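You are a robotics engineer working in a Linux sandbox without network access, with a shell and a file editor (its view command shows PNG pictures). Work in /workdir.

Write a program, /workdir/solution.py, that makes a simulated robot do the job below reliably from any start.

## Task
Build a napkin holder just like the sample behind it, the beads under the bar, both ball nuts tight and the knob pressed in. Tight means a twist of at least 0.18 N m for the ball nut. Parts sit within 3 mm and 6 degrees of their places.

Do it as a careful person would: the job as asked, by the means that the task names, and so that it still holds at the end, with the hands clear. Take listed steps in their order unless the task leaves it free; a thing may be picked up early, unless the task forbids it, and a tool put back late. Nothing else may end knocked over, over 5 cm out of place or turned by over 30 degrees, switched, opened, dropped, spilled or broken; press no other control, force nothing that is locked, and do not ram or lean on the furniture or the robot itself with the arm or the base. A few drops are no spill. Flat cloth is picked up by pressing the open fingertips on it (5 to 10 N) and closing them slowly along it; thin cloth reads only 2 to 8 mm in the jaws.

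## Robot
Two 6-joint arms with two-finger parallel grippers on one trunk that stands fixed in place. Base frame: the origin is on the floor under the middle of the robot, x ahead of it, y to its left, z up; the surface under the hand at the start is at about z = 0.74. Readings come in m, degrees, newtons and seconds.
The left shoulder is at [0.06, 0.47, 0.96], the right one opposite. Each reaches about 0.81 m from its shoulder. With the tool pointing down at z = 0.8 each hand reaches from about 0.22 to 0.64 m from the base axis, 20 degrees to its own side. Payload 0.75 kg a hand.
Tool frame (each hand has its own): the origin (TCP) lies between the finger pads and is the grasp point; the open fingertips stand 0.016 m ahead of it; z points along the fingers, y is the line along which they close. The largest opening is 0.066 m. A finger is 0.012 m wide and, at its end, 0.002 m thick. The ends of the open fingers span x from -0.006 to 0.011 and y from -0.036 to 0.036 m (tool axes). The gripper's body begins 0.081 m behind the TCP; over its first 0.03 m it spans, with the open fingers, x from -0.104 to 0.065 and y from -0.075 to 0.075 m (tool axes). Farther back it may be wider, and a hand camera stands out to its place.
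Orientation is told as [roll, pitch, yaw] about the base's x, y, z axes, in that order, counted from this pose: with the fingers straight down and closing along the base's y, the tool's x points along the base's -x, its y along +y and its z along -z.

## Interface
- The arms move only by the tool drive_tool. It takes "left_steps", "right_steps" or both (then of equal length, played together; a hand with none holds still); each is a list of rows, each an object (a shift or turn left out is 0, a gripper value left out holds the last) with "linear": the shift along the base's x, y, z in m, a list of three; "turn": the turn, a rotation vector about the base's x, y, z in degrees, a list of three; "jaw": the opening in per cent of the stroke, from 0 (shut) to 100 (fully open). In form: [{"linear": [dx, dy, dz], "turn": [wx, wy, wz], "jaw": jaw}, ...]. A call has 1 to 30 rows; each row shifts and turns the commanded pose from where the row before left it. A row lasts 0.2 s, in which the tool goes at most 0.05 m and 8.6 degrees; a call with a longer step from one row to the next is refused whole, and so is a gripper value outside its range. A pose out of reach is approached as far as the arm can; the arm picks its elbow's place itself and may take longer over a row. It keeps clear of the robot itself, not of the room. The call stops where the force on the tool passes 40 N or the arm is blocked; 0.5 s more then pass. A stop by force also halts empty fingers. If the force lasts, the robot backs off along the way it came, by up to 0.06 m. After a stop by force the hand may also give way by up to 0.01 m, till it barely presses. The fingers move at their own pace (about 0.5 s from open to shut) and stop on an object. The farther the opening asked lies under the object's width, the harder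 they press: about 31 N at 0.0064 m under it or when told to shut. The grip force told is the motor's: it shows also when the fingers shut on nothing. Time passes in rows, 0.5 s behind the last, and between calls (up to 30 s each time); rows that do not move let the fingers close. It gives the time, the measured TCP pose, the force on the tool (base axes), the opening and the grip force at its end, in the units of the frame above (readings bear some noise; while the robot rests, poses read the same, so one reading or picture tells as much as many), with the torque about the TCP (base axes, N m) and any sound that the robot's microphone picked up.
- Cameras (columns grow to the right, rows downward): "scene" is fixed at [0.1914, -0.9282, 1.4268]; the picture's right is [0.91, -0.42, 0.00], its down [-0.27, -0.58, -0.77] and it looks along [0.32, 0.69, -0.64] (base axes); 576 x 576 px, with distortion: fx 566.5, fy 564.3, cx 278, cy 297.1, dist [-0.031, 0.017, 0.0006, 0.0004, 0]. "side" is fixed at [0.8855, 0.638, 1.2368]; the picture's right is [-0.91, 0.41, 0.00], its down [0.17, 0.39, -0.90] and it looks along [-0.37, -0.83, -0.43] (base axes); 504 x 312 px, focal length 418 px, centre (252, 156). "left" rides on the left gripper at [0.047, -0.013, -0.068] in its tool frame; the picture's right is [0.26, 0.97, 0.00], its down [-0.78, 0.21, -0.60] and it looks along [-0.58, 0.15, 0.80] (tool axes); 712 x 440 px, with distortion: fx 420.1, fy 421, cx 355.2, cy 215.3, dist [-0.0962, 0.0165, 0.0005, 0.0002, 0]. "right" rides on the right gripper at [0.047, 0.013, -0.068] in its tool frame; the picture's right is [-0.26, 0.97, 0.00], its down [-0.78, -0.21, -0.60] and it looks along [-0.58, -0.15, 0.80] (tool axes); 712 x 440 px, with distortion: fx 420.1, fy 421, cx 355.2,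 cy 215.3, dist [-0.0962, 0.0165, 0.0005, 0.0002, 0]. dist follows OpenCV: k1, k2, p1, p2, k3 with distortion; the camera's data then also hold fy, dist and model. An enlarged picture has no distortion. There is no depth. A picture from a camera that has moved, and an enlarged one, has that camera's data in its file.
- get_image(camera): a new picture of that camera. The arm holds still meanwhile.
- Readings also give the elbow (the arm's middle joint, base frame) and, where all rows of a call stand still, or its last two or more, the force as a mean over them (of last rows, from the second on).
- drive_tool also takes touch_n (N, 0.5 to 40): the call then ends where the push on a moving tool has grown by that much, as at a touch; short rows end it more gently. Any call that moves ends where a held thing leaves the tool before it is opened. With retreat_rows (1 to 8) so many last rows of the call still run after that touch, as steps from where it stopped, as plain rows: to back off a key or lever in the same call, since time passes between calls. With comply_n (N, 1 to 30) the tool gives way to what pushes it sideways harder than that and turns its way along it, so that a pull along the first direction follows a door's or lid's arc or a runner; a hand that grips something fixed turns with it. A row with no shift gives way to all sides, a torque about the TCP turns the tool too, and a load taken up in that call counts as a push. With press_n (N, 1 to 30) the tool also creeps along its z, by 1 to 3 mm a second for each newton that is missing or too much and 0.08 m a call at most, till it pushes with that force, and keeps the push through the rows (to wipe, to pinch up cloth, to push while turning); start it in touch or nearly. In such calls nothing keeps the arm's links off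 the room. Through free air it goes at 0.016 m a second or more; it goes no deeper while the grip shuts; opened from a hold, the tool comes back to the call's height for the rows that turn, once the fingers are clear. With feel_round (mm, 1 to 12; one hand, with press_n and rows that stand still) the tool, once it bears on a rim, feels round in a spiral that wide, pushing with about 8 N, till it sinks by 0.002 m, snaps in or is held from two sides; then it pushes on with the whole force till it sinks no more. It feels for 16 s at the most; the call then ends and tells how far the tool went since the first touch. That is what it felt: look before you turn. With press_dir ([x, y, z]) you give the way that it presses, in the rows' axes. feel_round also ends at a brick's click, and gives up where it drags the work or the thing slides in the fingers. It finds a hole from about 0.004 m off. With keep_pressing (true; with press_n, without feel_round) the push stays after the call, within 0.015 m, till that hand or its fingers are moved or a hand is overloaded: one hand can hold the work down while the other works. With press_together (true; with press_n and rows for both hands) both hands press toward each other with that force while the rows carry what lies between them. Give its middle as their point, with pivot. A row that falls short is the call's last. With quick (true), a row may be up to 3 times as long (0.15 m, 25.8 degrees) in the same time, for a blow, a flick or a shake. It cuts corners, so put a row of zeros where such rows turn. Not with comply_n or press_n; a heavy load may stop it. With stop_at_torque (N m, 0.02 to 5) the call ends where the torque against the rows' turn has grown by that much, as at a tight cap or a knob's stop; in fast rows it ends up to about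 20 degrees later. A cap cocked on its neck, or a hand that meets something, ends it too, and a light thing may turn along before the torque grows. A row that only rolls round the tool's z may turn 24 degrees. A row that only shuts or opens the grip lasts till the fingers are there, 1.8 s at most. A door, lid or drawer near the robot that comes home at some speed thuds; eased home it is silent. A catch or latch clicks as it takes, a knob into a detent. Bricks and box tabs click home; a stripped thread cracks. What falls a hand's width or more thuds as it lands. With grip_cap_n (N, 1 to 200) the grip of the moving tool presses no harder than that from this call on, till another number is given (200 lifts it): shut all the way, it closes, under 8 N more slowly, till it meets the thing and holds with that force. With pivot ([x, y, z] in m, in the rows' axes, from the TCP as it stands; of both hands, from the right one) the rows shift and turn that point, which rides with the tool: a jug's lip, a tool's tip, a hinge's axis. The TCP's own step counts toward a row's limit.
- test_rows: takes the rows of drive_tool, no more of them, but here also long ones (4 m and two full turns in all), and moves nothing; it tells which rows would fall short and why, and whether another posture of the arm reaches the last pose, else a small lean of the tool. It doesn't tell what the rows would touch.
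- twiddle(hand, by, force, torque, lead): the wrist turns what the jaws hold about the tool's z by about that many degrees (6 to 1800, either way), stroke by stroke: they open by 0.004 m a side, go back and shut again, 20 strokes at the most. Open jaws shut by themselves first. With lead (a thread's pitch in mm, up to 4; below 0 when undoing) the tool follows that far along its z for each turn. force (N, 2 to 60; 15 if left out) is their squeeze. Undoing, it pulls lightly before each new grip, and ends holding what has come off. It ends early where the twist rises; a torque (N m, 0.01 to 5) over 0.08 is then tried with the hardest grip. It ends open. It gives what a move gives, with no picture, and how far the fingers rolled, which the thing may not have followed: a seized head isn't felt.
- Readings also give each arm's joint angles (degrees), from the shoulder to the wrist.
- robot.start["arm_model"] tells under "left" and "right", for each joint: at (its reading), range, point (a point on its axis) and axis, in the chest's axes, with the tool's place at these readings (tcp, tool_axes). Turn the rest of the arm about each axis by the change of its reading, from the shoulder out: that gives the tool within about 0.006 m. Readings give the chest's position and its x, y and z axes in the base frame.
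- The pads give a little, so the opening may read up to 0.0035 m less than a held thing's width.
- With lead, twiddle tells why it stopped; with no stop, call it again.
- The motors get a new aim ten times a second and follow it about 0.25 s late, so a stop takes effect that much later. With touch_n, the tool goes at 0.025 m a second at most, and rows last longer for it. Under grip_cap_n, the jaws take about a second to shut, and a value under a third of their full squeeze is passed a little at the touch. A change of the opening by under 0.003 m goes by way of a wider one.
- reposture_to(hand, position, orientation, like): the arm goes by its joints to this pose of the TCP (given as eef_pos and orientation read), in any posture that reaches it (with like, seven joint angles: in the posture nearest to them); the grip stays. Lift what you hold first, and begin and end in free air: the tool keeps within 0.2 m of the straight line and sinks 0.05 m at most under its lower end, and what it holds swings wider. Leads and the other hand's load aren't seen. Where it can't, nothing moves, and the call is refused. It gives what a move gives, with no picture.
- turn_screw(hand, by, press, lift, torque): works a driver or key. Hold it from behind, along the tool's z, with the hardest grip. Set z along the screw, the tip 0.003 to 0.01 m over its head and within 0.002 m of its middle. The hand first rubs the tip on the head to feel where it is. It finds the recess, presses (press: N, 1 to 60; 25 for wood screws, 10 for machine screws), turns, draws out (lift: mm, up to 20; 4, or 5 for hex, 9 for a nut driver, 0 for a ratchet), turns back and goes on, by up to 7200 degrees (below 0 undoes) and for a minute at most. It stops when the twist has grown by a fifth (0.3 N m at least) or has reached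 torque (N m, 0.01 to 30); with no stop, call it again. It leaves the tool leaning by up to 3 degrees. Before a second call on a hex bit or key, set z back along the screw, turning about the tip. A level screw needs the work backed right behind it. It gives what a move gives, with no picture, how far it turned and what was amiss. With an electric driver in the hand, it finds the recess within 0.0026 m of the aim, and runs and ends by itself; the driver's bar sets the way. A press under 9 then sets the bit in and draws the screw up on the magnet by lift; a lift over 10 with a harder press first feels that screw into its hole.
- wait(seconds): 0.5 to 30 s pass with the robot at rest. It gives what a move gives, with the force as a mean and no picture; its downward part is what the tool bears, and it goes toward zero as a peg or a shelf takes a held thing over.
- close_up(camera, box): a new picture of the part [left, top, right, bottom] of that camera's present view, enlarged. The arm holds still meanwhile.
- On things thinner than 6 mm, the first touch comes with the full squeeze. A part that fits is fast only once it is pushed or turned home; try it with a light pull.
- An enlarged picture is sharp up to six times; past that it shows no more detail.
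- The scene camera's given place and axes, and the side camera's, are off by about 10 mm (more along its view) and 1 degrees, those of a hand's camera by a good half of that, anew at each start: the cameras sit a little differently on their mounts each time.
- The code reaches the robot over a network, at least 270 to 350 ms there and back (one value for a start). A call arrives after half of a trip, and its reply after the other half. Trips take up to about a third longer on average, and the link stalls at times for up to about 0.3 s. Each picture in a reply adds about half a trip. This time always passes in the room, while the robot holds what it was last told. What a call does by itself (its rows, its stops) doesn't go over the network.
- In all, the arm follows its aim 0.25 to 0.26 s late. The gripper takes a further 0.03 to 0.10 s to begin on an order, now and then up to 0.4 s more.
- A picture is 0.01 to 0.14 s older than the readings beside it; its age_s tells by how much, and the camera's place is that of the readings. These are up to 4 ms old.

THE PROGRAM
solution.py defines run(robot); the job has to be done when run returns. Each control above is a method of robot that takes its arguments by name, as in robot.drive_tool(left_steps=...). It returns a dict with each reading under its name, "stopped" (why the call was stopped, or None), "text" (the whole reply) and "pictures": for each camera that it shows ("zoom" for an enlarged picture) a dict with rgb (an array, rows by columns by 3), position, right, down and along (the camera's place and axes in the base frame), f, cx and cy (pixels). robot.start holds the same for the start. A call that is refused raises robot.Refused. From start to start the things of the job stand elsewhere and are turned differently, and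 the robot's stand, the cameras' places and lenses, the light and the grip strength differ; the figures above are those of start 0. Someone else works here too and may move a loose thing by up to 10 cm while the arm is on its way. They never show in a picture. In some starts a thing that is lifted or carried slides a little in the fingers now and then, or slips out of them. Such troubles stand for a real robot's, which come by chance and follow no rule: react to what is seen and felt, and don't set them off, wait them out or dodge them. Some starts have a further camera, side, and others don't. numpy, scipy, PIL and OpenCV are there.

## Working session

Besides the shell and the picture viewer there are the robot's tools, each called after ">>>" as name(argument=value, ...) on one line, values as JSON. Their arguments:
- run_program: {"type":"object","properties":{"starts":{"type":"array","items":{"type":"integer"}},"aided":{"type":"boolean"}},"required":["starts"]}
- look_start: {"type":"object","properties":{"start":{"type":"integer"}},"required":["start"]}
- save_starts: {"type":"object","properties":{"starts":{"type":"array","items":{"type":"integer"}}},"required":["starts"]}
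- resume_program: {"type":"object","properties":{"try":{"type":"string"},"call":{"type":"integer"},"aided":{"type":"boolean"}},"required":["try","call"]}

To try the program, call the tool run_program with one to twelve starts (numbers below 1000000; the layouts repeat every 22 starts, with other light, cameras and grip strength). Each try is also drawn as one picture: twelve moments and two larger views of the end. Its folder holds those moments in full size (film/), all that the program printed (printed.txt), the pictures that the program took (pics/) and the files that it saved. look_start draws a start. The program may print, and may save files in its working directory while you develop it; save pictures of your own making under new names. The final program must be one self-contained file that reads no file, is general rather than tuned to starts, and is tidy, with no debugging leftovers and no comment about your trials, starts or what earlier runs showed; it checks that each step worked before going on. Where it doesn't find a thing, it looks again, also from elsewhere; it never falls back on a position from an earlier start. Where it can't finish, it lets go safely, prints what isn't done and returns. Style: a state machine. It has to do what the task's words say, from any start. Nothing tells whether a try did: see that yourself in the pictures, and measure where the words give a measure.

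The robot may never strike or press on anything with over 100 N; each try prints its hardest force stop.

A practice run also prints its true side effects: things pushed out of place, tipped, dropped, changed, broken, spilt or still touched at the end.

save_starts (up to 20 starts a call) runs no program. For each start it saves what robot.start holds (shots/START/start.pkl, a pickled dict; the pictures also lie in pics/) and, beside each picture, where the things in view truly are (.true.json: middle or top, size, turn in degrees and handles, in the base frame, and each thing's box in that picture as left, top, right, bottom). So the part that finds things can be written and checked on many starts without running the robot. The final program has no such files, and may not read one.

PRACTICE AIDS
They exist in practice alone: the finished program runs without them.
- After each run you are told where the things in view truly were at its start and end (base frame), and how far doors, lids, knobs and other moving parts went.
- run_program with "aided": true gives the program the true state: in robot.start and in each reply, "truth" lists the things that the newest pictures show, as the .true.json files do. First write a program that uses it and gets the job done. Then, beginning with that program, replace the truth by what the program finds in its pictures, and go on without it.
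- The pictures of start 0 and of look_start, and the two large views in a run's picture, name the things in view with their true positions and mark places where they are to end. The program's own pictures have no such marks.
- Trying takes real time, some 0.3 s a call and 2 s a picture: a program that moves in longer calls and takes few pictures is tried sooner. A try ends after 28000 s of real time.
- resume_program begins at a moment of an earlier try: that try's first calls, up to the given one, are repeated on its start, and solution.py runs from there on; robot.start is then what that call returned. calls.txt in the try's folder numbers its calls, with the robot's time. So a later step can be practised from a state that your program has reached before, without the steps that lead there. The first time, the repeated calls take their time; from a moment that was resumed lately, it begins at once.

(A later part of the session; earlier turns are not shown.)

```bash
cd /workdir; cat src/f_kit.py src/g_world.py
```

```text
# ---------------------------------------------------------------- kinds of parts

TEAL = (-2.5, -3.0, -0.6), (1.5, -0.22, 0.4)        # bounds on the hues of View.hues
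BRASS = (-1.8, 0.05, 0.52), (1.5, 0.8, 3.0), (0.5, -0.05, 0.28), (2.0, 0.25, 3.0)
PALE = (-0.7, 0.08, 0.1), (1.2, 0.42, 0.58)
DARK = (-3.0, 0.06, -0.1), (-0.2, 0.55, 0.4)
WALNUT = (-1.5, 0.1, -0.1), (0.05, 0.5, 0.3)
GREY_GREEN = (-0.4, -0.25, -0.15), (1.0, 0.1, 0.24)
BOARD_HUES = vec(-0.03, 0.05)                       # of the rack and the tray, to a camera with no colour cast

TIP = mm(3.1, 0, 16)                                # the middle of the fingertips' ends, in the tool's axes
ON_SIDE = rot_x(math.pi / 2)
HALF_TURNS = [np.eye(3), rot_z(math.pi), rot_x(math.pi), rot_y(math.pi)]


def turns(step, over=360):
    return [rot_z(a * DEG) for a in range(0, over, step)]


class Grasp:
    """A way to pinch a part: the tool's pose T in the part's axes, the width there, and the gap left beside it when open.

    With a fitting grasp the part can be put in its place. A skewed one turns into its plain one as the fingers shut."""

    def __init__(self, T, width, cost=0.0, fitting=True, gap=4 * MM, plain=None):
        self.T, self.width, self.cost, self.fitting, self.gap, self.plain = T, width, cost, fitting, gap, plain or self


def pinch(width, floor, tilt, along=0, cost=0.0, fitting=True, frame=np.eye(3), skews=()):
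    """Grasps that close along the frame's y, tilted along its x, with the fingers' lowest corner at the height floor."""
    t = tilt * DEG
    T = pose(mm(along + 3.5 * math.sin(t), 0, floor + 5 * abs(math.sin(t))), tool_axes(0, t)) @ pose(-TIP)
    plain = Grasp(pose(R=frame) @ T, width * MM, cost + ((tilt - 6) / 35) ** 2, fitting)
    grasps, middle = [plain], pose(mm(along, 0, floor + 4))
    for yaw, lean in skews:
        skewed = shifted(middle @ pose(R=rot_z(yaw * DEG) @ rot_x(lean * DEG)) @ inv(middle) @ T, mm(0, 0, 0.1 * abs(lean)))
        grasps.append(Grasp(pose(R=frame) @ skewed, plain.width, abs(yaw) / 10 + abs(lean) / 5, fitting,
                            (4 + 0.1 * abs(yaw) + 0.08 * abs(lean)) * MM, plain))
    return grasps


class Kind:
    """What is known of a sort of part: its looks, the turns that leave it the same, how it can lie and be held."""

    def __init__(self, name, shape, tint, alike, rests, grasps, stands=True):
        self.name, self.shape, self.tint, self.grasps, self.stands = name, shape, tint, sum(grasps, []), stands
        self.alike = np.array([pose(R=R) for R in alike])
        self.rests = [pose(mm(0, 0, height), R) for R, height in rests]
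        corners = np.vstack(shape.solids)
        self.low, self.high = corners.min(0), corners.max(0)
        self.length, self.depth = float((self.high - self.low).max()), -self.low[2]
        self.round = len(alike) > 4
        steps = [np.linspace(a, b, math.ceil((b - a) / 0.014) + 1) for a, b in zip(self.low, self.high)]
        self.bulk = np.array(list(itertools.product(*steps)))

    def resting(self, rests):
        """These rests, turned about the vertical in steps so fine that one of them matches."""
        step = 3 if self.length > 0.1 else 6 if self.length > 0.05 else 15
        poses = []
        for rest in rests:
            over = step if self.round and abs(rest[2, 2]) > 0.99 else 360 if len(self.alike) == 24 else 180
            poses += [pose(R=R) @ rest for R in turns(step, over)]
        return poses


def ring_kind(name, tint, shape, radius, half_height, floor):
    grasps = [pinch(2 * radius, floor + raised, tilt, cost=0.5 * raised)
              for tilt in (-45, -30, -15, 0, 8, 16, 24, 32, 45, 60) for raised in (0, 1.5)]
    grasps += [pinch(2 * radius, floor + raised, tilt, fitting=False) for tilt in (-90, -75, 75, 90) for raised in (0, 2)]
    grasps += [pinch(2 * half_height, -2, tilt, along, 1.0, False, ON_SIDE) for tilt in (0, 20) for along in (-3, 0, 3)]
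    return Kind(name, shape, tint, [R @ F for R in turns(15) for F in HALF_TURNS[::2]],
                [(np.eye(3), half_height), (ON_SIDE, radius)], grasps)


def strip_kind(name, tint, shape, half_width, places):
    skews = sorted({(yaw * k, lean * j) for yaw, lean in ((12, 0), (24, 0), (0, 8), (0, 15), (15, 8), (24, 15))
                    for k in (-1, 1) for j in (-1, 1)})
    grasps = [pinch(2 * half_width, -4.5, tilt, along, (along / 25) ** 2 * 0.5, abs(along) <= 22, skews=skews * (tilt > 10))
              for tilt in (-15, 0, 10, 20, 30, 38) for along in places]
    grasps += [pinch(2 * half_width, -1.5, tilt, along, 1.5 + (along / 25) ** 2 * 0.5, abs(along) <= 22)
               for tilt in (0, 15) for along in places]
    grasps += [pinch(12, 2, tilt, along, (along / 25) ** 2 * 0.5, False, ON_SIDE) for tilt in (0, 15, 30) for along in places]
    return Kind(name, shape, tint, HALF_TURNS, [(np.eye(3), 6), (ON_SIDE, half_width)], grasps)


def spindle_kind(name, tint):
    grasps = [pinch(13, floor, tilt, cost=cost + 1.5 * (tilt < -9)) for floor, cost in ((-3, 0.0), (7, 0.3), (22.5, 1.2))
              for tilt in (-55, -40, -8, 0, 6, 12, 18, 28, 40, 55)]
    return Kind(name, spindle_shape(), tint, [R @ F for R in turns(15) for F in HALF_TURNS[::2]], [(ON_SIDE, 6.5)],
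                grasps, stands=False)


BEAD = ring_kind("bead", TEAL, bead_shape(), 9.4, 6, -4.5)
COLLAR = ring_kind("collar", BRASS, collar_shape(), 8, 4, -2.8)
BAR = strip_kind("bar", TEAL, bar_shape(), 12, (-84, -55, -22, 0, 22, 55, 84))
RAIL = strip_kind("rail", PALE, rail_shape(), 11, (-68, -45, -18, 0, 18, 45, 68))
DARK_SPINDLE = spindle_kind("dark spindle", DARK)
PALE_SPINDLE = spindle_kind("pale spindle", PALE)
PLATE = Kind("name plate", plate_shape(), PALE, HALF_TURNS[:2], [(np.eye(3), 14), (ON_SIDE, 3)],
             [pinch(6, 2, tilt, along, (along / 20) ** 2 * 0.5,
                    skews=[(0, lean) for lean in (-26, -21, -16, -11, -6, 6, 11, 16, 21, 26)])
              for tilt in (-15, 0, 10, 20, 30, 40, 50) for along in (-28, -14, 0, 14, 28)])
NUT = Kind("ball nut", nut_shape(), DARK, turns(15), [(np.eye(3), 12.5)],
           [pinch(25, -7, 0, along=-3.1)] + [pinch(25, -7, tilt, fitting=False) for tilt in (-15, 12, 24, 35)])
KNOB = Kind("knob", knob_shape(), BRASS, turns(15), [(np.eye(3), 0), (rot_x(100 * DEG), 7.5), (rot_x(math.pi), 23)],
            [pinch(22, 12, tilt, cost=1.5 * (tilt < 0)) for tilt in (-50, -35, -15, 0, 8, 16, 24, 35, 50)], stands=False)
SPINDLES = (DARK_SPINDLE, PALE_SPINDLE)


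# ---------------------------------------------------------------- the holder


class Seat:
    """A place for a part in a fixture. Going down, the part first meets something at the first of the heights entries."""

    def __init__(self, kind, local, entries, push):
        self.kind, self.local, self.entries, self.push = kind, local, mm(*entries), push
        self.fixture, self.part, self.failures = None, None, 0
        self.snug = self.fast = False       # whether the part has been felt to meet its stop, and felt or heard to be fast
        self.done = False                   # whether it has been seen to be in place

    @property
    def T(self):
        return self.fixture.T @ self.local


def holder_seats(spindle_kinds):
    """The holder's seats in the order of work; the spindles' kinds are listed hole by hole."""
    def on_rods(kind, height, entries, push, R=None):
        return [Seat(kind, pose((x, 0, height * MM), R), entries, push) for x in (-ROD_X, ROD_X)]
    holes = [(x, y, 30 * MM) for x in (-ROD_X, ROD_X) for y in HOLES_Y]
    return [on_rods(BEAD, 6, [91.5], 0),
            [Seat(BAR, pose(mm(0, 0, 18)), [79.5], 0)],
            [Seat(kind, pose(hole), [10.5], 14) for kind, hole in zip(spindle_kinds, holes)],
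            [Seat(PLATE, pose((0, SLOT_Y, 17.8 * MM)), [8], 20)],
            on_rods(RAIL, 66, [31.5, 15.5, 10.5], 30, rot_z(math.pi / 2)),
            on_rods(COLLAR, 76, [19.5], 0),
            on_rods(NUT, 92.5, [11.5], 0),
            [Seat(KNOB, pose(mm(0, 0, 24)), [8], 30)]]


def rack_seats():
    sockets = [Seat(PALE_SPINDLE, pose(mm(x, y, 30)), [10.5], 0) for x in (-30, 40) for y in (-84, -28, 28, 84)]
    return sockets + [Seat(PLATE, pose(mm(110, 0, 17.8), rot_z(math.pi / 2)), [8], 0)]


SLOT = slot_shape()
BASE_MEMBERS = [(base_shape(), SAME), (SLOT, pose((0, SLOT_Y, 0)))]
TRAY_MEMBERS = [(block_shape(150, 120, 16), SAME)]
RACK_MEMBERS = TRAY_MEMBERS + [(SLOT, pose(mm(110, 0, 0), rot_z(math.pi / 2)))] + [
    (peg_shape(), pose(mm(-105, y, 0))) for y in (-84, -28, 28, 84)]
ON_PLINTH = pose(mm(0, 0, 20), rot_z(-35 * DEG))
SAMPLE_MEMBERS = [(block_shape(123, 128, 40), SAME)] + [(shape, ON_PLINTH @ M) for shape, M in BASE_MEMBERS + [
    (seat.kind.shape, seat.local) for group in holder_seats(SPINDLES * 4) for seat in group]]


# ---------------------------------------------------------------- what stands on the table

AREA = vec(0.12, -0.86, TABLE_Z), vec(1.12, 0.62, TRAY_Z)


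class Fixture:
    """A thing that stands flat on the table; its place is part of the belief. Its origin is the middle of its top."""

    def __init__(self, name, belief, members, level, tint, loose):
        self.name, self.belief, self.members, self.level, self.tint, self.loose = name, belief, members, level, tint, loose

    @property
    def found(self):
        return self.name in self.belief.slots

    @property
    def T(self):
        return level_pose(self.belief[self.name], self.level)

    @property
    def corners(self):
        return apply(self.T, self.members[0][0].solids[0][[1, 3, 7, 5]])


class Part:
    """A part that lies loose, sits in a seat, or is held; unseen, it has no pose."""

    def __init__(self, kind):
        self.kind, self.members = kind, [(kind.shape, SAME)]
        self.local, self.seat, self.arm = None, None, None
        self.grasp, self.failed = None, []      # how it is held, and the arms and grasps with which something went wrong
        self.last_seen, self.sought = None, False
        self.shoves, self.stuck = 0, False      # the efforts made to get at it, and whether no way to move it was found

    def lose(self):
        self.last_seen, self.sought = self.T[:3, 3], False
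        self.move(None)

    def move(self, T, seat=None, arm=None):
        if self.seat:
            self.seat.part, self.seat.done = None, False
            self.seat.fast &= seat is self.seat
        if self.arm:
            self.arm.held = None
        self.seat, self.arm = seat, arm
        self.local = inv(seat.fixture.T) @ T if seat else inv(arm.T) @ T if arm else T
        if seat:
            seat.part = self
        if arm:
            arm.held, self.stuck = self, False

    @property
    def T(self):
        return self.seat.fixture.T @ self.local if self.seat else self.arm.T @ self.local if self.arm else self.local

    @property
    def done(self):
        return bool(self.seat and self.seat.done)


def nearest_rest(kind, T):
    """The way of lying that is nearest to the pose, and the direction in the part that would then point up."""
    options = [(rest, up) for rest in kind.rests for up in kind.alike[:, :3, :3] @ rest[2, :3]]
    return max(options, key=lambda option: option[1] @ T[2, :3])


class Relief:
    """The height of things over the table, in mm on a grid of 1 mm."""

    def __init__(self, things, ground=None):
        size = np.round((AREA[1] - AREA[0])[:2] / MM).astype(int)
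        self.heights = {0: ground.heights[0].copy() if ground else np.zeros(size, np.uint8)}
        for thing in things:
            for shape, M in thing.members:
                self.add(shape, thing.T @ M)

    def add(self, shape, T):
        grid = self.heights[0]
        for corners, planes in zip(shape.solids, shape.planes()):
            cells = (apply(T, corners) - AREA[0])[:, :2] / MM
            low, high = np.clip([np.floor(cells.min(0)), np.ceil(cells.max(0))], 0, grid.shape).astype(int)
            x, y = (AREA[0][i] + (np.arange(low[i], high[i]) + 0.5) * MM - T[i, 3] for i in (0, 1))
            top, bottom = np.full((len(x), len(y)), 1.0), np.full((len(x), len(y)), -1.0)
            for (nx, ny, nz), offset in zip(planes[:, :3] @ T[:3, :3].T, planes[:, 3]):
                z = -(nx * x[:, None] + ny * y[None, :] + offset) / (nz if abs(nz) > 1e-6 else 1e-6)
                top, bottom = (top, np.maximum(bottom, z)) if nz < -1e-6 else (np.minimum(top, z), bottom)
            height = np.where(top > bottom, np.clip(np.round((top + T[2, 3] - TABLE_Z) / MM), 0, 255), 0)
            window = grid[low[0]:high[0], low[1]:high[1]]
            np.maximum(window, height.astype(np.uint8), out=window)

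    def grown(self, margin):
        if margin not in self.heights:
            step = min(margin, 2 - margin % 2)
            kernel = cv2.getStructuringElement(cv2.MORPH_RECT if margin % 8 in (1, 6) else cv2.MORPH_ELLIPSE, (2 * step + 1,) * 2)
            self.heights[margin] = cv2.dilate(self.grown(margin - step), kernel)
        return self.heights[margin]

    def cells(self, points):
        size = self.heights[0].shape
        x, y = (np.clip(((points[..., i] - AREA[0][i]) * 1000).astype(np.int32), 0, size[i] - 1) for i in (0, 1))
        return x * size[1] + y

    def top(self, points, margin=0):
        """The highest level within margin mm of each point."""
        return TABLE_Z + self.grown(margin).take(self.cells(points)) * MM

    def rooms(self, points, *margins):
        """For each margin, how far the lowest of each set of points is above what stands within so many mm of it."""
        cells, heights = self.cells(points), ((points[..., 2] - TABLE_Z) / MM).astype(np.float32)
        return [(heights - self.grown(margin).take(cells)).min(-1) * MM for margin in margins]

    def lay(self, kind, T):
        """The pose in which a part comes to rest if lowered from T; a long one may lean on an edge."""
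        rest, up = nearest_rest(kind, T)
        level = pose(T[:3, 3], turn_between(T[:3, :3] @ up, UP) @ T[:3, :3])
        if kind.length < 0.08:
            ring = np.array([T[:3, 3] + 5 * MM * heading(a) for a in range(7)])
            return shifted(level, UP * (np.median(self.top(ring)) + rest[2, 3] - T[2, 3]))
        steps = [np.linspace(a + 0.0005, b - 0.0005, math.ceil((b - a) / 0.003)) for a, b in zip(kind.low, kind.high)]
        steps[np.abs(up).argmax()] = [0.0]
        sole, laid = np.array(list(itertools.product(*steps))) - up * rest[2, 3], level
        for _ in range(2):
            points = apply(laid, sole)
            plane = linprog((0, 0, 1), -np.c_[points[:, :2] - points[:, :2].mean(0), np.ones(len(points))], -self.top(points),
                            bounds=[(-1, 1), (-1, 1), (0, 2)]).x
            normal = unit(vec(-plane[0], -plane[1], 1))
            laid = pose((T[0, 3], T[1, 3], plane[2] + rest[2, 3] * normal[2]), turn_between(UP, normal) @ level[:3, :3])
        return laid


class World:
    """The fixtures, the parts and their seats."""

    def __init__(self, belief):
        self.base = Fixture("base", belief, BASE_MEMBERS, BASE_Z, WALNUT, vec(0.4 * MM, 0.4 * MM, 0.2 * DEG))
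        still = vec(0.1 * MM, 0.1 * MM, 0.03 * DEG)
        self.rack = Fixture("rack", belief, RACK_MEMBERS, TRAY_Z, GREY_GREEN, still)
        self.tray = Fixture("tray", belief, TRAY_MEMBERS, TRAY_Z, GREY_GREEN, still)
        self.sample = Fixture("sample", belief, SAMPLE_MEMBERS, PLINTH_Z, TEAL, still)
        self.fixtures = [self.base, self.rack, self.tray, self.sample]
        self.stores = rack_seats()
        for seat in self.stores:
            seat.fixture = self.rack
        self.stages, self.parts, self.outline = [], [], None

    def lay_out(self, spindle_kinds):
        self.stages = holder_seats(spindle_kinds)
        for seat in self.seats:
            seat.fixture = self.base
        self.parts = [Part(seat.kind) for seat in self.seats]
        self.outline = ConvexHull(np.vstack([fixture.corners for fixture in self.fixtures])[:, :2]).equations

    @property
    def seats(self):
        return [seat for stage in self.stages for seat in stage]

    @property
    def stage(self):
        """The seats that are to be filled next."""
        return next(filter(None, ([seat for seat in stage if not seat.done] for stage in self.stages)), [])

    @property
    def missing(self):
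        """The parts whose places are not known, and which are needed next or have not been searched for."""
        return [part for part in self.parts if part.local is None
                and (not part.sought or any(seat.kind is part.kind for seat in self.stage))]

    def dressed(self, fixture):
        """The shapes of a fixture with the parts that sit in it; the rack's are all taken to be there until parts are known."""
        seats = [seat for seat in self.stores + self.seats if seat.fixture is fixture and (seat.part or not self.parts)]
        return fixture.members + [(seat.kind.shape, seat.local) for seat in seats]

    def things(self, *without):
        """All that stands on the table at a known place."""
        known = [fixture for fixture in self.fixtures if fixture.found]
        known += [part for part in self.parts if part.local is not None and not part.arm]
        return [thing for thing in known if thing not in without]

    def screens(self, view, T, size, *without):
        """The shapes that may hide, from the view, some of what is within size of T."""
        eye = view.T[:3, 3]
        sight, distance = unit(T[:3, 3] - eye), norm(T[:3, 3] - eye)
        found = []
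        for thing in self.things(*without) + [part for part in self.parts if part.arm and part not in without]:
            for shape, M in thing.members:
                M = thing.T @ M
                offset = M[:3, 3] - eye
                if norm(np.cross(offset, sight)) < shape.radius() + size * min(1.0, (offset @ sight + shape.radius()) / distance):
                    found.append((shape, M, 0.0015 if isinstance(thing, Part) else -0.001))
        return found

    def landmarks(self, view, fixture):
        """The shapes by which a fixture is known, the parts pressed into it included, and those that may hide them."""
        fixed = [seat for seat in self.seats if seat.fixture is fixture and seat.done and seat.push and not seat.failures]
        return (fixture.members + [(seat.kind.shape, seat.local) for seat in fixed],
                self.screens(view, fixture.T, 0.2, fixture, *(seat.part for seat in fixed)))

    def off_base(self, points):
        """How far points lie outside the base's outline."""
        return (np.abs(apply(inv(self.base.T), points))[..., :2] - mm(100, 80)).max(-1)

    def beyond(self, points):
        """How far points lie outside the outline of the fixtures, within which there surely is table."""
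        return (points[..., :2] @ self.outline[:, :2].T + self.outline[:, 2]).max(-1)
```

```bash
cd /workdir; cat src/i_eyes.py
```

```text
# ---------------------------------------------------------------- looking

WORK = vec(0.17, -0.78, TABLE_Z), vec(0.85, 0.5, TRAY_Z)     # where the arms can get at things
SURE, LIKELY = 0.8, 0.5                                      # the worth of a fit beyond doubt, and of one worth a closer look


class Eyes:
    """Takes the pictures and keeps the belief and the world in step with them."""

    def __init__(self, robot, belief, world):
        self.robot, self.belief, self.world = robot, belief, world
        self.told_scene = camera_pose(robot.start["pictures"]["scene"])
        belief.reset("scene", np.zeros(6), np.r_[0.01, 0.01, 0.015, vec(1, 1, 1) * DEG])
        self.refuted, self.casts = [], {"scene": [], "left": [], "right": []}

    def cast(self, camera):
        return np.median(self.casts[camera] or [(0, 0)], 0)

    def balance(self, camera, view, fixture):
        """Learn a camera's colour cast from the top of the rack or the tray."""
        pixels = view.project(apply(fixture.T, BASE_AREA))
        pixels = pixels[view.shows(pixels)]
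        if fixture.tint is GREY_GREEN and len(pixels) > 300:
            self.casts[camera].append(np.median(-np.diff(np.log(view.sample(pixels) + 4)), 0) - BOARD_HUES)

    def scene_camera(self, error):
        return nudged(self.told_scene, error)

    def scene_views(self, corners=None):
        """The scene camera's picture, followed by enlargements that cover the table between two corners."""
        views = [View(self.robot.get_image(camera="scene")["pictures"]["scene"])]
        self.align(views)
        if corners is not None:
            x, y = np.meshgrid(*(np.arange(corners[0][i], corners[1][i], 0.02) for i in (0, 1)))
            for box in tiles(views[0], views[0].project(np.c_[x.ravel(), y.ravel(), np.full(x.size, TRAY_Z)])):
                views.append(self.enlarged(box))
        return views

    def enlarged(self, box):
        view = View(self.robot.close_up(camera="scene", box=box)["pictures"]["zoom"], self.cast("scene"))
        view.T = self.scene_camera(self.belief["scene"]) @ inv(self.told_scene) @ view.T
        return view

    def scene_close_up(self, point):
        """An enlargement of the scene camera's picture about a point."""
        view = self.scene_views()[0]
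        middle = np.clip(view.project(point)[0], 80, (view.width - 80, view.height - 80))
        return self.enlarged([int(edge) for edge in (*(middle - 80), *(middle + 80))])

    def align(self, views):
        """Give the scene camera's views the pose and the colour cast that it is now believed to have."""
        change = self.scene_camera(self.belief["scene"]) @ inv(views[0].T)
        for view in views:
            view.T, view.cast = change @ view.T, self.cast("scene")

    def sighting(self, fixture, assumed, camera, names):
        """The pose at which the fixture appears to a camera that is assumed to stand at a given pose."""
        return (lambda *values: assumed @ inv(camera(*values[:-1])) @ level_pose(values[-1], fixture.level)), names + [fixture.name]

    def find_fixture(self, fixture, views, camera, names, corners=WORK):
        """Search the views for a fixture, whatever was known of its place; tells whether it was found."""
        taken = [other for other in self.world.fixtures if other is not fixture and other.found]
        fit = spot_fixture(views, fixture, self.world.dressed(fixture), corners, taken)
        if fit:
            self.belief.reset(fixture.name, vec(*fit.T[:2, 3], yaw_of(fit.T)), vec(0.05, 0.05, 0.2))
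            seen, noise = fit.measurement()
            self.belief.update(*self.sighting(fixture, views[0].T, camera, names), seen, noise + spread(0.0005, 0.1))
        return fit is not None

    def confirm(self, fixture, views):
        """Tells whether the scene camera's views show a fixture where it is believed to stand."""
        function, names = self.sighting(fixture, views[0].T, self.scene_camera, ["scene"])
        flat = overhead(views, *around(fixture.T[:3, 3], 0.23), 0.0015)
        fit = locate(flat, self.world.dressed(fixture), fixture.T, spread((0.004, 0.004, 0.003), (0.5, 0.5, 1.5)),
                     self.world.screens(flat, fixture.T, 0.2, fixture, *(part for part in self.world.parts if part.seat)))
        log("confirm", fixture.name, "%.2f/%d" % (fit.support, fit.count), difference(fit.T, fixture.T) * U6)  #dbg
        if fit.support < 0.55:
            return False
        self.belief.loosen(fixture.name, vec(0.001, 0.001, 0.5 * DEG))
        seen, noise = fit.measurement()
        return self.belief.update(function, names, seen, noise + spread(0.001, 0.2), 60) < 60

    def base_drawn(self, T, rod):
        """The base has been drawn to about T by a rod, and may have turned about that more or less than foreseen."""
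        self.belief.reset("base", vec(*T[:2, 3], yaw_of(T)), vec(0.003, 0.003, 0.01))
        swivel = np.r_[np.cross(UP, -T[:3, :3] @ RODS[rod])[:2], 1] * 6 * DEG
        self.belief.covariance[np.ix_(*[self.belief.slots["base"]] * 2)] += np.outer(swivel, swivel)

    def hand_view(self, arm, picture=None):
        picture = picture or self.robot.get_image(camera=arm.hand)["pictures"][arm.hand]
        arm.q = arm.agreed(arm.q, camera_pose(picture) @ inv(arm.told_mount), 0.5)
        view = View(picture, self.cast(arm.hand))
        view.T = arm.mount
        view.blind = cv2.dilate(view.covered(finger_solids(arm.width), SAME).astype(np.uint8), np.ones((7, 7), np.uint8)) > 0
        view.T = arm.T @ arm.mount
        return view

    def learn_mount(self, arm, picture=None):
        """Tell from the outline of the fingers how the camera sits on the hand; tells whether they were made out."""
        view = View(picture or self.robot.get_image(camera=arm.hand)["pictures"][arm.hand])
        assumed = view.T = arm.mount
        fit = locate(view, [(finger_edges(arm.width), SAME)], SAME, spread(0.007, 0.6, assumed[:3, 3], SAME))
        log("mount", arm.hand, fit.support, fit.count)  #dbg
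        if fit.support > 0.5:
            seen, noise = fit.measurement()
            self.belief.update(lambda error: assumed @ inv(nudged(arm.told_mount, error)), arm.names[2:], seen,
                               noise + spread(0.0004, 0.25))
        return fit.support > 0.5

    def outline_shown(self, view, fixture, T):
        """How many points of a fixture's outline the view would show if its camera stood at T."""
        view = copy.copy(view)
        view.T = T
        members, screens = self.world.landmarks(view, fixture)
        return len(contour(view, members, fixture.T, screens)[0])

    def displays(self, view, part):
        """Whether the view would show enough of a part to tell by."""
        screens = self.world.screens(view, part.T, part.kind.length / 2 + 0.01, part)
        return len(contour(view, part.members, part.T, screens, 3.0)[0]) > 45

    def look(self, arm):
        """Take a picture with the hand's camera and learn from the fixtures in it; view.marks lists those made out."""
        view = self.hand_view(arm)
        camera = arm.camera_function(arm.q)
        report = []  #dbg
        for fixture in self.world.fixtures[:3]:
            self.belief.loosen(fixture.name, fixture.loose)
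            function, names = self.sighting(fixture, view.T, camera, arm.names)
            T, doubt = self.belief.predict(function, names)
            if self.outline_shown(view, fixture, view.T) < 70:
                continue
            members, screens = self.world.landmarks(view, fixture)
            floor = spread(0.0002, 0.04, view.T[:3, 3], T)
            doubt = doubt * 2 + floor * 4
            fit = locate(view, members, T, doubt, screens, np.trace(doubt[:3, :3]) > 0.003 ** 2)
            if fit.support < 0.7:
                shifted_fit = locate(view, members, T, doubt + spread((0.012, 0.012, 1e-4), (0.01, 0.01, 5)), screens)
                if shifted_fit.support > max(fit.support + 0.12, 0.65) and shifted_fit.count > 100:
                    fit = shifted_fit
                    self.belief.loosen(fixture.name, vec(0.02, 0.02, 0.15))
                    report.append("shifted")  #dbg
            seen, noise = fit.measurement()
            surprise = -1  #dbg
            if fit.support > 0.55:
                surprise = self.belief.update(function, names, seen, noise + floor, 30)
                if surprise > 30 and fit.support > 0.7:
                    self.belief.loosen(fixture.name, vec(0.005, 0.005, 0.05))
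                    surprise = self.belief.update(function, names, seen, noise + floor, 60)
                    report.append("loosened")  #dbg
                if surprise < 60:
                    view.marks.append(fixture)
                view.T = arm.T @ arm.mount
                self.balance(arm.hand, view, fixture)
            report.append("%s %.2f/%d/%.0f" % (fixture.name, fit.support, fit.count, surprise))  #dbg
        log("look", arm.hand, *report)  #dbg
        note_view(self, arm, view)  #dbg
        return view

    def check_hold(self, view, arm):
        """Measure how the held part sits in the fingers; tells whether it could be made out."""
        part = arm.held
        pad = apply(arm.T, TIP - mm(0, 0, 3))
        fit = None
        fits = []  #dbg
        for shift, turn, enough in ((0.001, 2.0, 0.8), (0.004, 9.0, 0.7), (0.012, 9.0, 0)):
            axes = np.kron(np.eye(2), arm.T[:3, :3])
            turns_by = 0.02 if part.kind is NUT else vec(0.35, 1, 0.35) * turn
            doubt = carried(axes @ spread((shift, 0.0004, shift), turns_by) @ axes.T, pad, part.T[:3, 3])
            other = locate(view, part.members, part.T, doubt, (), shift > 0.002)
            fits.append(other)  #dbg
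            if fit is None or other.support > fit.support + 0.08 and other.support * other.count > 28:
                fit = other
            if fit.support > enough:
                break
        log("hold", part.kind.name, [(round(f.support, 2), f.count) for f in fits], difference(inv(arm.T) @ fit.T, part.local) * U6)  #dbg
        if fit.support > 0.5:
            part.move(fit.T, arm=arm)
        note_part(part)  #dbg
        return fit.support > 0.5

    def inspect(self, view, seat, least=LIKELY):
        """Measure how high the part stands in a seat; tells whether it is there."""
        part = seat.part
        T = pose(seat.T[:3, 3] + UP * (part.T - seat.T)[2, 3], part.T[:3, :3])
        tilt = 2.5 if part.kind.length > 0.06 else 1.0
        doubt = spread((0.0005, 0.0005, 0.003), (tilt, tilt, 0.7), T[:3, 3] - UP * part.kind.depth, T)
        fit = match_part(view, self.world, part, T, doubt)
        log("inspect", part.kind.name, "%.2f %.2f/%d" % (fit.worth, fit.support, fit.count), difference(fit.T, pose(seat.T[:3, 3], T[:3, :3])) * U6)  #dbg
        if fit.worth > least:
            part.move(fit.T, seat)
        note_part(part)  #dbg
        return fit.worth > least

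    def follow_nut(self, arm, seat):
        """Find the nut that the hand works on, which also tells where its rod has got to; tells whether it is there."""
        view, nut = self.hand_view(arm), seat.part
        fit = locate(view, nut.members, nut.T, spread((0.004, 0.004, 0.003), 0.1))
        log("nut", "%.2f/%d" % (fit.support, fit.count), (fit.T - seat.T)[:3, 3] * 1e3, "in hand", apply(inv(arm.T), fit.T[:3, 3]) * 1e3)  #dbg
        note_view(self, arm, view)  #dbg
        if fit.support > 0.62:
            self.base_drawn(shifted(seat.fixture.T, (fit.T - seat.T)[:3, 3]), int(seat.local[0, 3] > 0))
            nut.move(fit.T, seat)
        note_part(nut)  #dbg
        return fit.support > 0.62

    def search(self, view, part, zone):
        """The best fit of a loose part in an overhead view, among all the ways in which it can lie."""
        kind, best = part.kind, None
        for rests in (kind.rests[:1], kind.rests[1:]):
            if rests and (best is None or best.worth < SURE):
                fits = spot_part(view, self.world, part, rests, 4, zone) + [best] * bool(best)
                best = max(fits, key=lambda fit: fit.worth, default=None)
        return best

    def refind(self, view, part, reach):
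        """Find a part in a hand's picture, within reach of where it was thought to be; tells whether it is there."""
        T, world = part.T, self.world
        fit = match_part(view, world, part, T, spread((0.002, 0.002, 0.0005), (0.7, 0.7, 1) if part.seat else (1.5, 1.5, 2)))
        log("refind", part.kind.name, "%.2f %.2f/%d" % (fit.worth, fit.support, fit.count), difference(fit.T, T) * U6)  #dbg
        if not part.seat and fit.support > 0.88 and fit.count > 60:
            fit.worth = max(fit.worth, 0.7)
        seated = part.seat is not None and fit.worth > LIKELY
        if not seated and (fit.worth < SURE or part.kind.length > 0.1):
            flat = overhead([view], *around(T[:3, 3], reach + part.kind.length / 2 + 0.01), 0.001)
            for rest in part.kind.rests:
                for rough in spot_part(flat, world, part, [rest], 4,
                                       lambda points: np.linalg.norm((points - T[:3, 3])[:, :2], axis=1) < reach)[:1]:
                    turned = pose(UP * rest[2, 3], rough.T[:3, :3])
                    other = identify(view, world, Relief(world.things(part)), part, view.project(rough.T[:3, 3]), turned)
                    log("  other", "%.2f %.2f %.2f/%d" % (rough.worth, other.worth, other.support, other.count), difference(other.T, T) * U6)  #dbg
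                    fit = other if other.worth > fit.worth + 0.02 else fit
                if fit.worth > SURE:
                    break
        found = fit.worth > LIKELY and fit.count > 30
        if found:
            part.move(fit.T, part.seat if seated else None)
        note_part(part)  #dbg
        return found

    def doubted(self, kind, points):
        """Whether a part of this kind has been looked for in vain at each of the points."""
        places = [place for other, place in self.refuted if other is kind]
        return np.any([np.linalg.norm((points - place)[..., :2], axis=-1) < 0.015 for place in places], 0)

    def find_parts(self, views, parts, margin, corners=WORK):
        """Make sure of these parts, and look for the missing ones in the rack and up to margin outside the fixtures' outline."""
        world = self.world
        flat = overhead(views, *corners, 0.001)
        for part in [part for part in parts if part.local is not None and steep(flat, part.T[:3, 3])]:
            if match_part(flat, world, part, part.T, spread((0.003, 0.003, 0.001), (0.7, 0.7, 2))).worth < 0.8 * LIKELY:
                log("gone", part.kind.name, part.T[:3, 3])  #dbg
                part.lose()
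        self.find_stored(flat, parts)
        for sure in (True, False):
            absent = set()
            for part in sorted(parts, key=lambda part: -part.kind.length):
                if part.local is None and part.kind not in absent:
                    fit = self.search(flat, part, lambda points: (world.beyond(points) < margin) & steep(flat, points)
                                      & ~self.doubted(part.kind, points))
                    log("search", part.kind.name, fit and (round(float(fit.worth), 2), fit.T[:3, 3] * 1e3, fit.T[2, :3]))  #dbg
                    least = SURE if sure or part.kind is RAIL else 0.72 if part.kind.tint in (PALE, DARK) else LIKELY
                    if fit and fit.worth > least:
                        part.move(fit.T)
                    else:
                        absent.add(part.kind)
                        parts = [other for other in parts if other.kind is not part.kind or fit and fit.worth > LIKELY / 2]

    def review(self, views):
        """See whether the spindles that no rail holds still stand; those that don't seem to have to be checked again."""
        world = self.world
        flat = overhead(views, *around(world.base.T[:3, 3], 0.2), 0.001)
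        rails = [seat.local[0, 3] for seat in world.seats if seat.kind is RAIL and seat.part]
        for seat in world.seats:
            if seat.done and seat.kind in SPINDLES and seat.local[0, 3] not in rails:
                fit = match_part(flat, world, seat.part, seat.T, spread(0.001, 0.5), False)
                log("review", seat.kind.name, "%.2f %.2f/%d" % (fit.worth, fit.support, fit.count))  #dbg
                seat.done = fit.support > 0.5

    def find_seated(self, view, parts, seats):
        """Look for missing parts in these seats."""
        for seat, part in itertools.product(seats, parts):
            if not seat.part and part.local is None and part.kind is seat.kind:
                part.move(seat.T, seat)
                if not self.inspect(view, seat, 0.62):
                    part.move(None)

    def find_stored(self, view, parts):
        """Look for missing parts in the rack; a spindle's wood is judged against the rack's own colour."""
        ground = view.project(apply(self.world.rack.T, BASE_AREA))
        ground = ground[view.shows(ground)]
        for seat in self.world.stores:
            kinds = SPINDLES if seat.kind in SPINDLES else [seat.kind]
            missing = [part for part in parts if part.local is None and part.kind in kinds]
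            if missing and not seat.part and len(ground) > 50 and steep(view, seat.T[:3, 3]):
                fit = match_part(view, self.world, missing[0], seat.T, spread(0.001, 0.5), False)
                v, u = np.nonzero(within(view, fit.pixels))
                if fit.support > 0.62 and fit.count > 20 and len(u):
                    pale = paleness(view, np.c_[u, v]) - paleness(view, ground) > 0.95
                    kind = min(kinds, key=lambda kind: (bool(self.doubted(kind, seat.T[:3, 3])), (kind.tint is PALE) != pale))
                    log("stored", kind.name, "%.2f %.2f" % (fit.support, paleness(view, np.c_[u, v]) - paleness(view, ground)))  #dbg
                    for part in [part for part in missing if part.kind is kind and (pale or kind in SPINDLES)][:1]:
                        part.move(seat.T, seat)

    def sample_woods(self, view):
        """How pale each of the sample's spindles looks beside the others; not a number for those that are hidden.

        From above, their tips show in the rails' holes; a view from lower down shows their sides."""
        sample, woods = self.world.sample, []
        fit = locate(view, sample.members, sample.T, spread((0.005, 0.005, 0.002), (0.3, 0.3, 1)))
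        eye = apply(inv(fit.T), view.T[:3, 3])
        overhead_view = unit(eye - UP * 0.08)[2] > 0.66
        tip = np.array([1.2 * MM * heading(angle) for angle in range(6)]) + UP * (PALE_SPINDLE.high[2] + 0.0007)
        for shape, M in sample.members:
            if any(shape is kind.shape for kind in SPINDLES):
                side = np.outer(np.linspace(-27, 27, 28) * MM, UP) + 0.007 * unit((eye - M[:3, 3]) * vec(1, 1, 0))
                points = M[:3, 3] + (tip if overhead_view else side)
                hidden = np.any([other.hides(apply(inv(N), eye), apply(inv(N), points), 0.002) for other, N in sample.members
                                 if (other is NUT.shape if overhead_view else N is not M)], 0)
                pixels = view.project(apply(fit.T, points))
                pixels = pixels[view.shows(pixels) & ~hidden]
                woods.append(paleness(view, pixels) if len(pixels) > 5 and fit.support > 0.6 else math.nan)
        woods = np.array(woods)
        log("sample", "%.2f/%d" % (fit.support, fit.count), unit(eye - UP * 0.08)[2], woods)  #dbg
        return woods - (np.nanmin(woods) + np.nanmax(woods)) / 2 if np.isfinite(woods).sum() > 3 else woods * math.nan
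```

```bash
cd /workdir; cat runs/031_start8810/printed.txt; tail -n 130 runs/031_start8810/calls.txt | cut -c1-200; ls runs/031_start8810/pics | tail -n 50 | tr '\n' ' '
```

```text
a ball nut has withstood 0.227 N m
a ball nut has withstood 0.214 N m
the knob does not go in
Not done: knob
696 1369.8 s drive_tool
697 1371.8 s drive_tool
698 1372.9 s drive_tool
699 1373.3 s get_image
700 1375.2 s drive_tool
701 1383.8 s drive_tool
702 1385.0 s drive_tool
703 1388.8 s drive_tool
704 1389.2 s get_image
705 1391.2 s drive_tool
706 1393.8 s drive_tool
707 1395.7 s drive_tool
708 1396.7 s drive_tool
709 1397.0 s get_image
710 1398.5 s drive_tool
711 1399.5 s drive_tool
712 1400.7 s drive_tool
713 1402.0 s drive_tool
714 1403.2 s drive_tool
715 1404.5 s drive_tool
716 1405.7 s drive_tool
717 1406.9 s drive_tool
718 1408.4 s drive_tool
719 1409.4 s drive_tool
720 1410.7 s drive_tool
721 1411.7 s drive_tool
722 1413.6 s drive_tool
723 1413.9 s get_image
724 1415.4 s drive_tool
725 1422.3 s drive_tool
726 1422.6 s get_image
727 1424.7 s drive_tool
728 1427.2 s drive_tool
729 1429.6 s drive_tool
730 1431.5 s drive_tool
731 1432.7 s drive_tool
732 1434.6 s drive_tool
733 1437.9 s drive_tool
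734 1438.2 s get_image
735 1440.2 s drive_tool
736 1440.6 s get_image
737 1443.3 s drive_tool
738 1445.7 s drive_tool
739 1448.2 s drive_tool
740 1449.8 s drive_tool
741 1451.2 s drive_tool
742 1453.1 s drive_tool
743 1453.5 s get_image
744 1456.2 s drive_tool
745 1458.0 s drive_tool
746 1459.4 s drive_tool
747 1461.3 s drive_tool
748 1461.6 s get_image
749 1464.3 s drive_tool
750 1466.8 s drive_tool
751 1468.6 s drive_tool
752 1470.0 s drive_tool
753 1471.9 s drive_tool
754 1472.2 s get_image
755 1474.9 s drive_tool
756 1477.4 s drive_tool
757 1479.2 s drive_tool
758 1480.5 s drive_tool
759 1481.9 s drive_tool
760 1483.7 s drive_tool
761 1484.1 s get_image
762 1486.8 s drive_tool
763 1489.3 s drive_tool
764 1491.0 s drive_tool
765 1492.2 s drive_tool
766 1493.7 s drive_tool
767 1495.5 s drive_tool
768 1495.8 s get_image
769 1498.5 s drive_tool
770 1500.4 s drive_tool
771 1501.7 s drive_tool
772 1503.1 s drive_tool
773 1504.9 s drive_tool
774 1505.3 s get_image
775 1508.0 s drive_tool
776 1509.8 s drive_tool
777 1511.0 s drive_tool
778 1512.5 s drive_tool
779 1514.3 s drive_tool
780 1514.7 s get_image
781 1517.4 s drive_tool
782 1519.8 s drive_tool
783 1521.7 s drive_tool
784 1522.9 s drive_tool
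785 1524.3 s drive_tool
786 1526.2 s drive_tool
787 1526.6 s get_image
788 1529.3 s drive_tool
789 1531.8 s drive_tool
790 1534.2 s drive_tool
791 1536.0 s drive_tool
792 1537.2 s drive_tool
793 1538.7 s drive_tool
794 1540.5 s drive_tool
795 1540.9 s get_image
796 1543.6 s drive_tool
797 1546.0 s drive_tool
798 1547.8 s drive_tool
799 1549.1 s drive_tool
800 1550.5 s drive_tool
801 1552.4 s drive_tool
802 1552.7 s get_image
803 1555.4 s drive_tool
804 1557.8 s drive_tool
805 1560.3 s drive_tool
806 1562.7 s drive_tool
807 1565.2 s drive_tool
808 1567.0 s drive_tool
809 1568.2 s drive_tool
810 1569.5 s drive_tool
811 1570.9 s drive_tool
812 1572.8 s drive_tool
813 1573.1 s get_image
814 1575.8 s drive_tool
815 1578.2 s drive_tool
816 1579.8 s drive_tool
817 1581.1 s drive_tool
818 1582.5 s drive_tool
819 1585.8 s drive_tool
820 1586.1 s get_image
821 1590.9 s drive_tool
822 1592.1 s drive_tool
823 1593.1 s drive_tool
824 1594.7 s drive_tool
825 1599.8 s drive_tool
727_right.json 727_right.png 732_right.json 732_right.png 736_right.json 736_right.png 742_right.json 742_right.png 747_right.json 747_right.png 752_right.json 752_right.png 758_right.json 758_right.png 763_right.json 763_right.png 768_right.json 768_right.png 783_right.json 783_right.png 786_right.json 786_right.png 794_right.json 794_right.png 796_right.json 796_right.png 803_right.json 803_right.png 808_right.json 808_right.png 814_right.json 814_right.png 822_right.json 822_right.png 829_right.json 829_right.png 835_right.json 835_right.png 841_right.json 841_right.png 848_right.json 848_right.png 856_right.json 856_right.png 863_right.json 863_right.png 875_right.json 875_right.png 882_right.json 882_right.png 
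```

```bash
cd /workdir; cat src/e_arm.py | sed -n 95,250p; grep -n "def knob_shape" -A12 src/c_shapes.py; grep -n "def bar_shape" -A12 src/c_shapes.py
```

```text
        """The joint readings for a pose, or None if it is out of easy reach."""
        q = self.solve(T)
        return q if (q > EASY_LOW - slack).all() and (q < EASY_HIGH + slack).all() and clear_of_beam(T) > 0.003 else None

    def strain(self, T, slack=0.0):
        """How awkward each pose of a stack is; infinite where it is out of easy reach by more than the slack."""
        q = self.solve(T)
        room = np.nan_to_num(np.minimum(q - EASY_LOW, EASY_HIGH - q), nan=-1.0)
        room = np.concatenate([room, 15 * (clear_of_beam(T)[..., None] - 0.012)], -1)
        cost = (np.maximum(1 - room / (18 * DEG), 0) ** 2).sum(-1) + np.nan_to_num(0.2 * q[..., 3] ** 2 + 0.03 * q[..., 5] ** 2)
        return np.where((room > -slack).all(-1), cost + 5 * (room < 0).any(-1), np.inf)

    def outlook(self, T, points):
        """For each pose of a stack, the share of the points that the camera has in view over the fingers."""
        cameras = T @ self.mount
        seen = (points - cameras[:, None, :3, 3]) @ cameras[:, :3, :3]
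        x, y = (seen[..., i] / np.maximum(seen[..., 2], 1e-3) for i in (0, 1))
        return ((np.abs(x) < 0.8) & (y > -0.5) & (y < -0.2)).mean(1)

    # motion

    def play(self, rows, jaw=None, rest=0, **options):
        """Drive these rows, then stand still for rest rows; a held part that is gone is struck from the world."""
        rows = rows + [{} for _ in range(rest if rows else max(rest, 1))]
        if jaw is not None:
            rows[0] = {**rows[0], "jaw": float(np.clip(jaw / STROKE * 100, 0, 100))}
        for first in range(0, len(rows), 30):
            reply = self.robot.drive_tool(**{self.hand + "_steps": rows[first:first + 30]}, **options)
            self.read(reply)
            self.snapped |= "snap" in reply["text"]
            if "out of reach" in reply["text"]:
                reply = {**reply, "stopped": reply["stopped"] or f"the {self.hand} hand cannot get there"}
            log_reply(self, reply)  #dbg
            if reply["stopped"]:
                self.lose_aim()
                break
        part = self.held
        if part and self.width < 0.002:
            part.lose()
            raise Trouble(f"the {part.kind.name} slipped out of the fingers")
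        return reply

    def send(self, steps, jaw=None, rest=0, **options):
        """Nudge the commanded pose by these steps, a row or more for each."""
        rows, command = [], self.kinematics.forward(self.aim)
        for step in steps:
            pieces = math.ceil(max(norm(step[:3]) / 0.049, norm(step[3:]) / (8.5 * DEG), 1e-6))
            rows += [{"linear": (step[:3] / pieces).tolist(), "turn": (step[3:] / pieces / DEG).tolist()}] * pieces
            command, self.axis = nudged(command, step), rot(step[3:]) @ self.axis
        aim = self.kinematics.inverse(command)
        self.aim = self.aim if np.isnan(aim).any() else aim
        return self.play(rows, jaw, rest, **options)

    def lose_aim(self):
        """After the robot has changed its command by itself, tell it from how hard the tool is pushed."""
        self.planned = self.q
        self.aim = self.q - self.sag(self.q) - GIVE * 1.4 * (self.kinematics.jacobian(self.q)[:3].T @ self.force)
        self.axis = self.kinematics.forward(self.aim)[:3, 2]

    def roll(self, angle, rate, **options):
        """Turn the last joint alone by the angle, at most by rate in each row."""
        count = max(math.ceil(abs(angle) / rate), 1)
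        self.aim, self.planned = (q + vec(0, 0, 0, 0, 0, angle) for q in (self.aim, self.planned))
        return self.play([{"turn": (self.axis * angle / count / DEG).tolist()}] * count, **options)

    def bear(self, force, **options):
        """Move the command so that the tool, if it is blocked, presses down the harder by that force, and not sideways."""
        change = GIVE * (self.kinematics.jacobian(self.q)[:3].T @ (-UP * force))
        commands = [self.kinematics.forward(self.aim + change * share) for share in np.linspace(0, 1, 2 + int(abs(force) / 8))]
        return self.send([difference(b, a) for a, b in zip(commands, commands[1:])], **options)

    def sway(self, nudge, depth):
        """Sink by that depth, nudging the tool to and fro by the joints of the wrist, which follow their command closely."""
        J, weights = self.kinematics.jacobian(self.q), vec(1, 1, 1, 0.03, 0.03, 0.1)
        wrist = np.r_[0, 0, 0, np.linalg.lstsq(J[:, 3:] * weights[:, None], nudge * weights, rcond=None)[0]]
        change = np.linalg.solve(J, np.r_[-UP * depth, 0, 0, 0])
        aims = self.aim + np.outer(SWAY, wrist) + np.outer(np.linspace(0, 1, len(SWAY)), change)
        commands, self.planned = [self.kinematics.forward(aim) for aim in aims], self.planned + change
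        return self.send([difference(b, a) for a, b in zip(commands, commands[1:])])

    def relax(self, depth):
        """Have the command lead by the arm's sag alone, so that the tool will creep no farther than that depth."""
        goal = shifted(self.kinematics.forward(self.q - self.sag(self.q)), -UP * depth)
        self.planned = self.q
        return self.send([difference(goal, self.kinematics.forward(self.aim))])

    def drive(self, path, jaw=None, rest=0, run_up=None, **options):
        """Follow a joint path through free air, the command leading by the joints' sag and friction.

        With run_up, each joint comes to its last angle from the side that those signs give."""
        q = self.planned
        lag = np.clip(self.aim - q + self.sag(q), -DEAD_BAND, DEAD_BAND)
        aims = [self.aim]
        for target in path:
            lag = np.clip(lag + 12 * np.where(np.abs(target - q) > 0.02 * DEG, target - q, 0), -DEAD_BAND, DEAD_BAND)
            q = target
            aims.append(q - self.sag(q) + lag)
        if run_up is not None:
            lag = run_up * DEAD_BAND
            aims[-1:] = [q - self.sag(q) + lag - run_up * RUN_UP * share for share in (1, 1, 0.6, 0.25, 0)]
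        commands = [self.kinematics.forward(aim) for aim in aims]
        reply = self.send([difference(b, a) for a, b in zip(commands, commands[1:])], jaw, rest, **options)
        if reply["stopped"]:
            raise Trouble(reply["stopped"])
        self.planned, self.aim = self.q, self.q - self.sag(self.q) + lag

    def slide(self, shifts, jaw=None, rest=0, turn=np.zeros(3), **options):
        """Shift the command, a row for each shift; the first row also makes the turn."""
        true = self.kinematics.jacobian(self.q + self.belief[self.names[0]])
        told = self.kinematics.jacobian(self.q)
        rates = rot(self.belief[self.names[1]][3:]) @ (true @ np.linalg.inv(told))[:3, :3]
        steps = [np.r_[np.linalg.solve(rates, shift), 0, 0, 0] for shift in shifts]
        steps[0][3:] = turn
        planned = self.kinematics.inverse(nudged(self.kinematics.forward(self.planned), sum(steps)))
        self.planned = self.planned if np.isnan(planned).any() else planned
        return self.send(steps, jaw, rest, **options)

    def straight(self, start, end, step=0.02):
        """The joint path of a straight move, or None where it leaves the arm's reach."""
        d = difference(end, start)
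        n = math.ceil(max(norm(d[:3]) / step, norm(d[3:]) / (7 * DEG), 1e-6))
        path = [self.joints_for(nudged(start, d * (i + 1) / n), 4 * DEG) for i in range(n)]
        return None if any(q is None for q in path) else path

    def swing(self, start, end, step=0.04):
        """The joint path of a move by the joints, eased at its end."""
        samples = [self.kinematics.forward(start + (end - start) * s) for s in np.linspace(0, 1, 7)]
        rates = np.array([difference(a, b) for a, b in zip(samples, samples[1:])]) * 6
        n = math.ceil(max(np.linalg.norm(rates[:, :3], axis=1).max() / step,
                          np.linalg.norm(rates[:, 3:], axis=1).max() / (7.6 * DEG), np.abs(end - start).max() / (12 * DEG), 1e-6))
        shares = np.r_[np.arange(1, n) / n, 1 - 0.3 / n, 1] if n > 1 else [1.0]
        return [start + (end - start) * s for s in shares]

    def sides(self, q, direction):
        """The way in which each joint turns as the tool goes on in that direction."""
        rates = np.linalg.solve(self.kinematics.jacobian(q), np.r_[direction, 0, 0, 0])
        return np.where(rates > -0.3, 1.0, -1.0)

    def settle(self, T, point, within, span=0.0):
        """Bring a point of the tool so near over where the pose T has it, ready to go down; span weighs the tool's turn.

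        The joints stick and slip, so the tool comes in afresh, always from the same side, until it happens to stop right."""
        place = apply(T, point)
        side = unit(np.cross(UP, place - self.shoulder))
        for attempt in range(8):
            miss, turn = place - apply(self.T, point), difference(T, self.T)[3:]
            if norm(np.r_[miss[:2], 0.15 * miss[2], span * turn * vec(0.3, 0.3, 1)]) < within * (1 + 0.08 * attempt):
                break
            share, turn = (1.0, 0.75, 0.55)[min(attempt, 2)], turn * (norm(turn) > 0.3 * DEG)
            miss = place - apply(nudged(self.T, np.r_[0, 0, 0, turn]), point)
            shifts = [0.018 * UP, miss * share - 0.007 * side, np.zeros(3), 0.007 * side - 0.006 * UP] + [-0.004 * UP] * 3
            stop = self.slide(shifts, rest=1, turn=turn * share)["stopped"]
            if stop or self.force[2] > 14:
                raise Trouble(stop or f"the {self.hand} hand ran into something")
            self.planned = self.q
        log("  settle", attempt, miss * 1e3, difference(T, self.T)[3:] / DEG)  #dbg
100:def knob_shape():
101-    crown = [(7.9 + 3 * math.cos(a), 20 + 3 * math.sin(a)) for a in np.linspace(0, 1.4, 36)]
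102-    shape = Shape().round(mm((2.8, -8), (3.8, -7), (3.8, 0))).round(mm((8, 0), (8, 3), (5, 6), (5, 10), (10.9, 13), *crown))
103-    outward = vec(1, 0, 0)
104-    shape.rim(0, 8 * MM, -UP, outward).rim(13 * MM, 10.9 * MM, vec(1, 0, -2), outward)
105-    shape.rim(-7 * MM, 3.8 * MM, vec(1, 0, -1), outward).ball(mm(0, 0, 20), 10.9 * MM, 19 * MM, 21.6 * MM)
106-    return shape.post(10.9 * MM, 13 * MM, 21.5 * MM).post(8 * MM, 0, 3 * MM).post(4.5 * MM, -8 * MM, 13 * MM)
107-
108-
109-def finger_edges(width):
110-    """The outline of the two fingers that their own camera sees, in the tool's axes."""
111-    shape = Shape()
112-    for k in (-1, 1):
84:def bar_shape():
85-    return strip_shape(94, 12, [(0, 3.6), (-80, 3.8), (80, 3.8)])
86-
87-
88-def plate_shape():
89-    return Shape().box(mm(-35, -3, -14), mm(35, 3, 14))
90-
91-
92-def nut_shape():
93-    shape = Shape().ball(mm(0, 0, 0), 12.5 * MM, -10.3 * MM).round(mm((7, -12.5), (7, -10.4)), step=0.0005)
94-    shape.circle(mm(0, 0, -12.5), 7 * MM, -1, n=28).circle(mm(0, 0, -12.5), 3.2 * MM, -1, hole=True)
95-    for k in (-1, 1):
96-        shape.post(12.5 * MM, 0, 7 * MM * k, top_radius=10.4 * MM).post(10.4 * MM, 7 * MM * k, 12 * MM * k, top_radius=4.5 * MM)
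```

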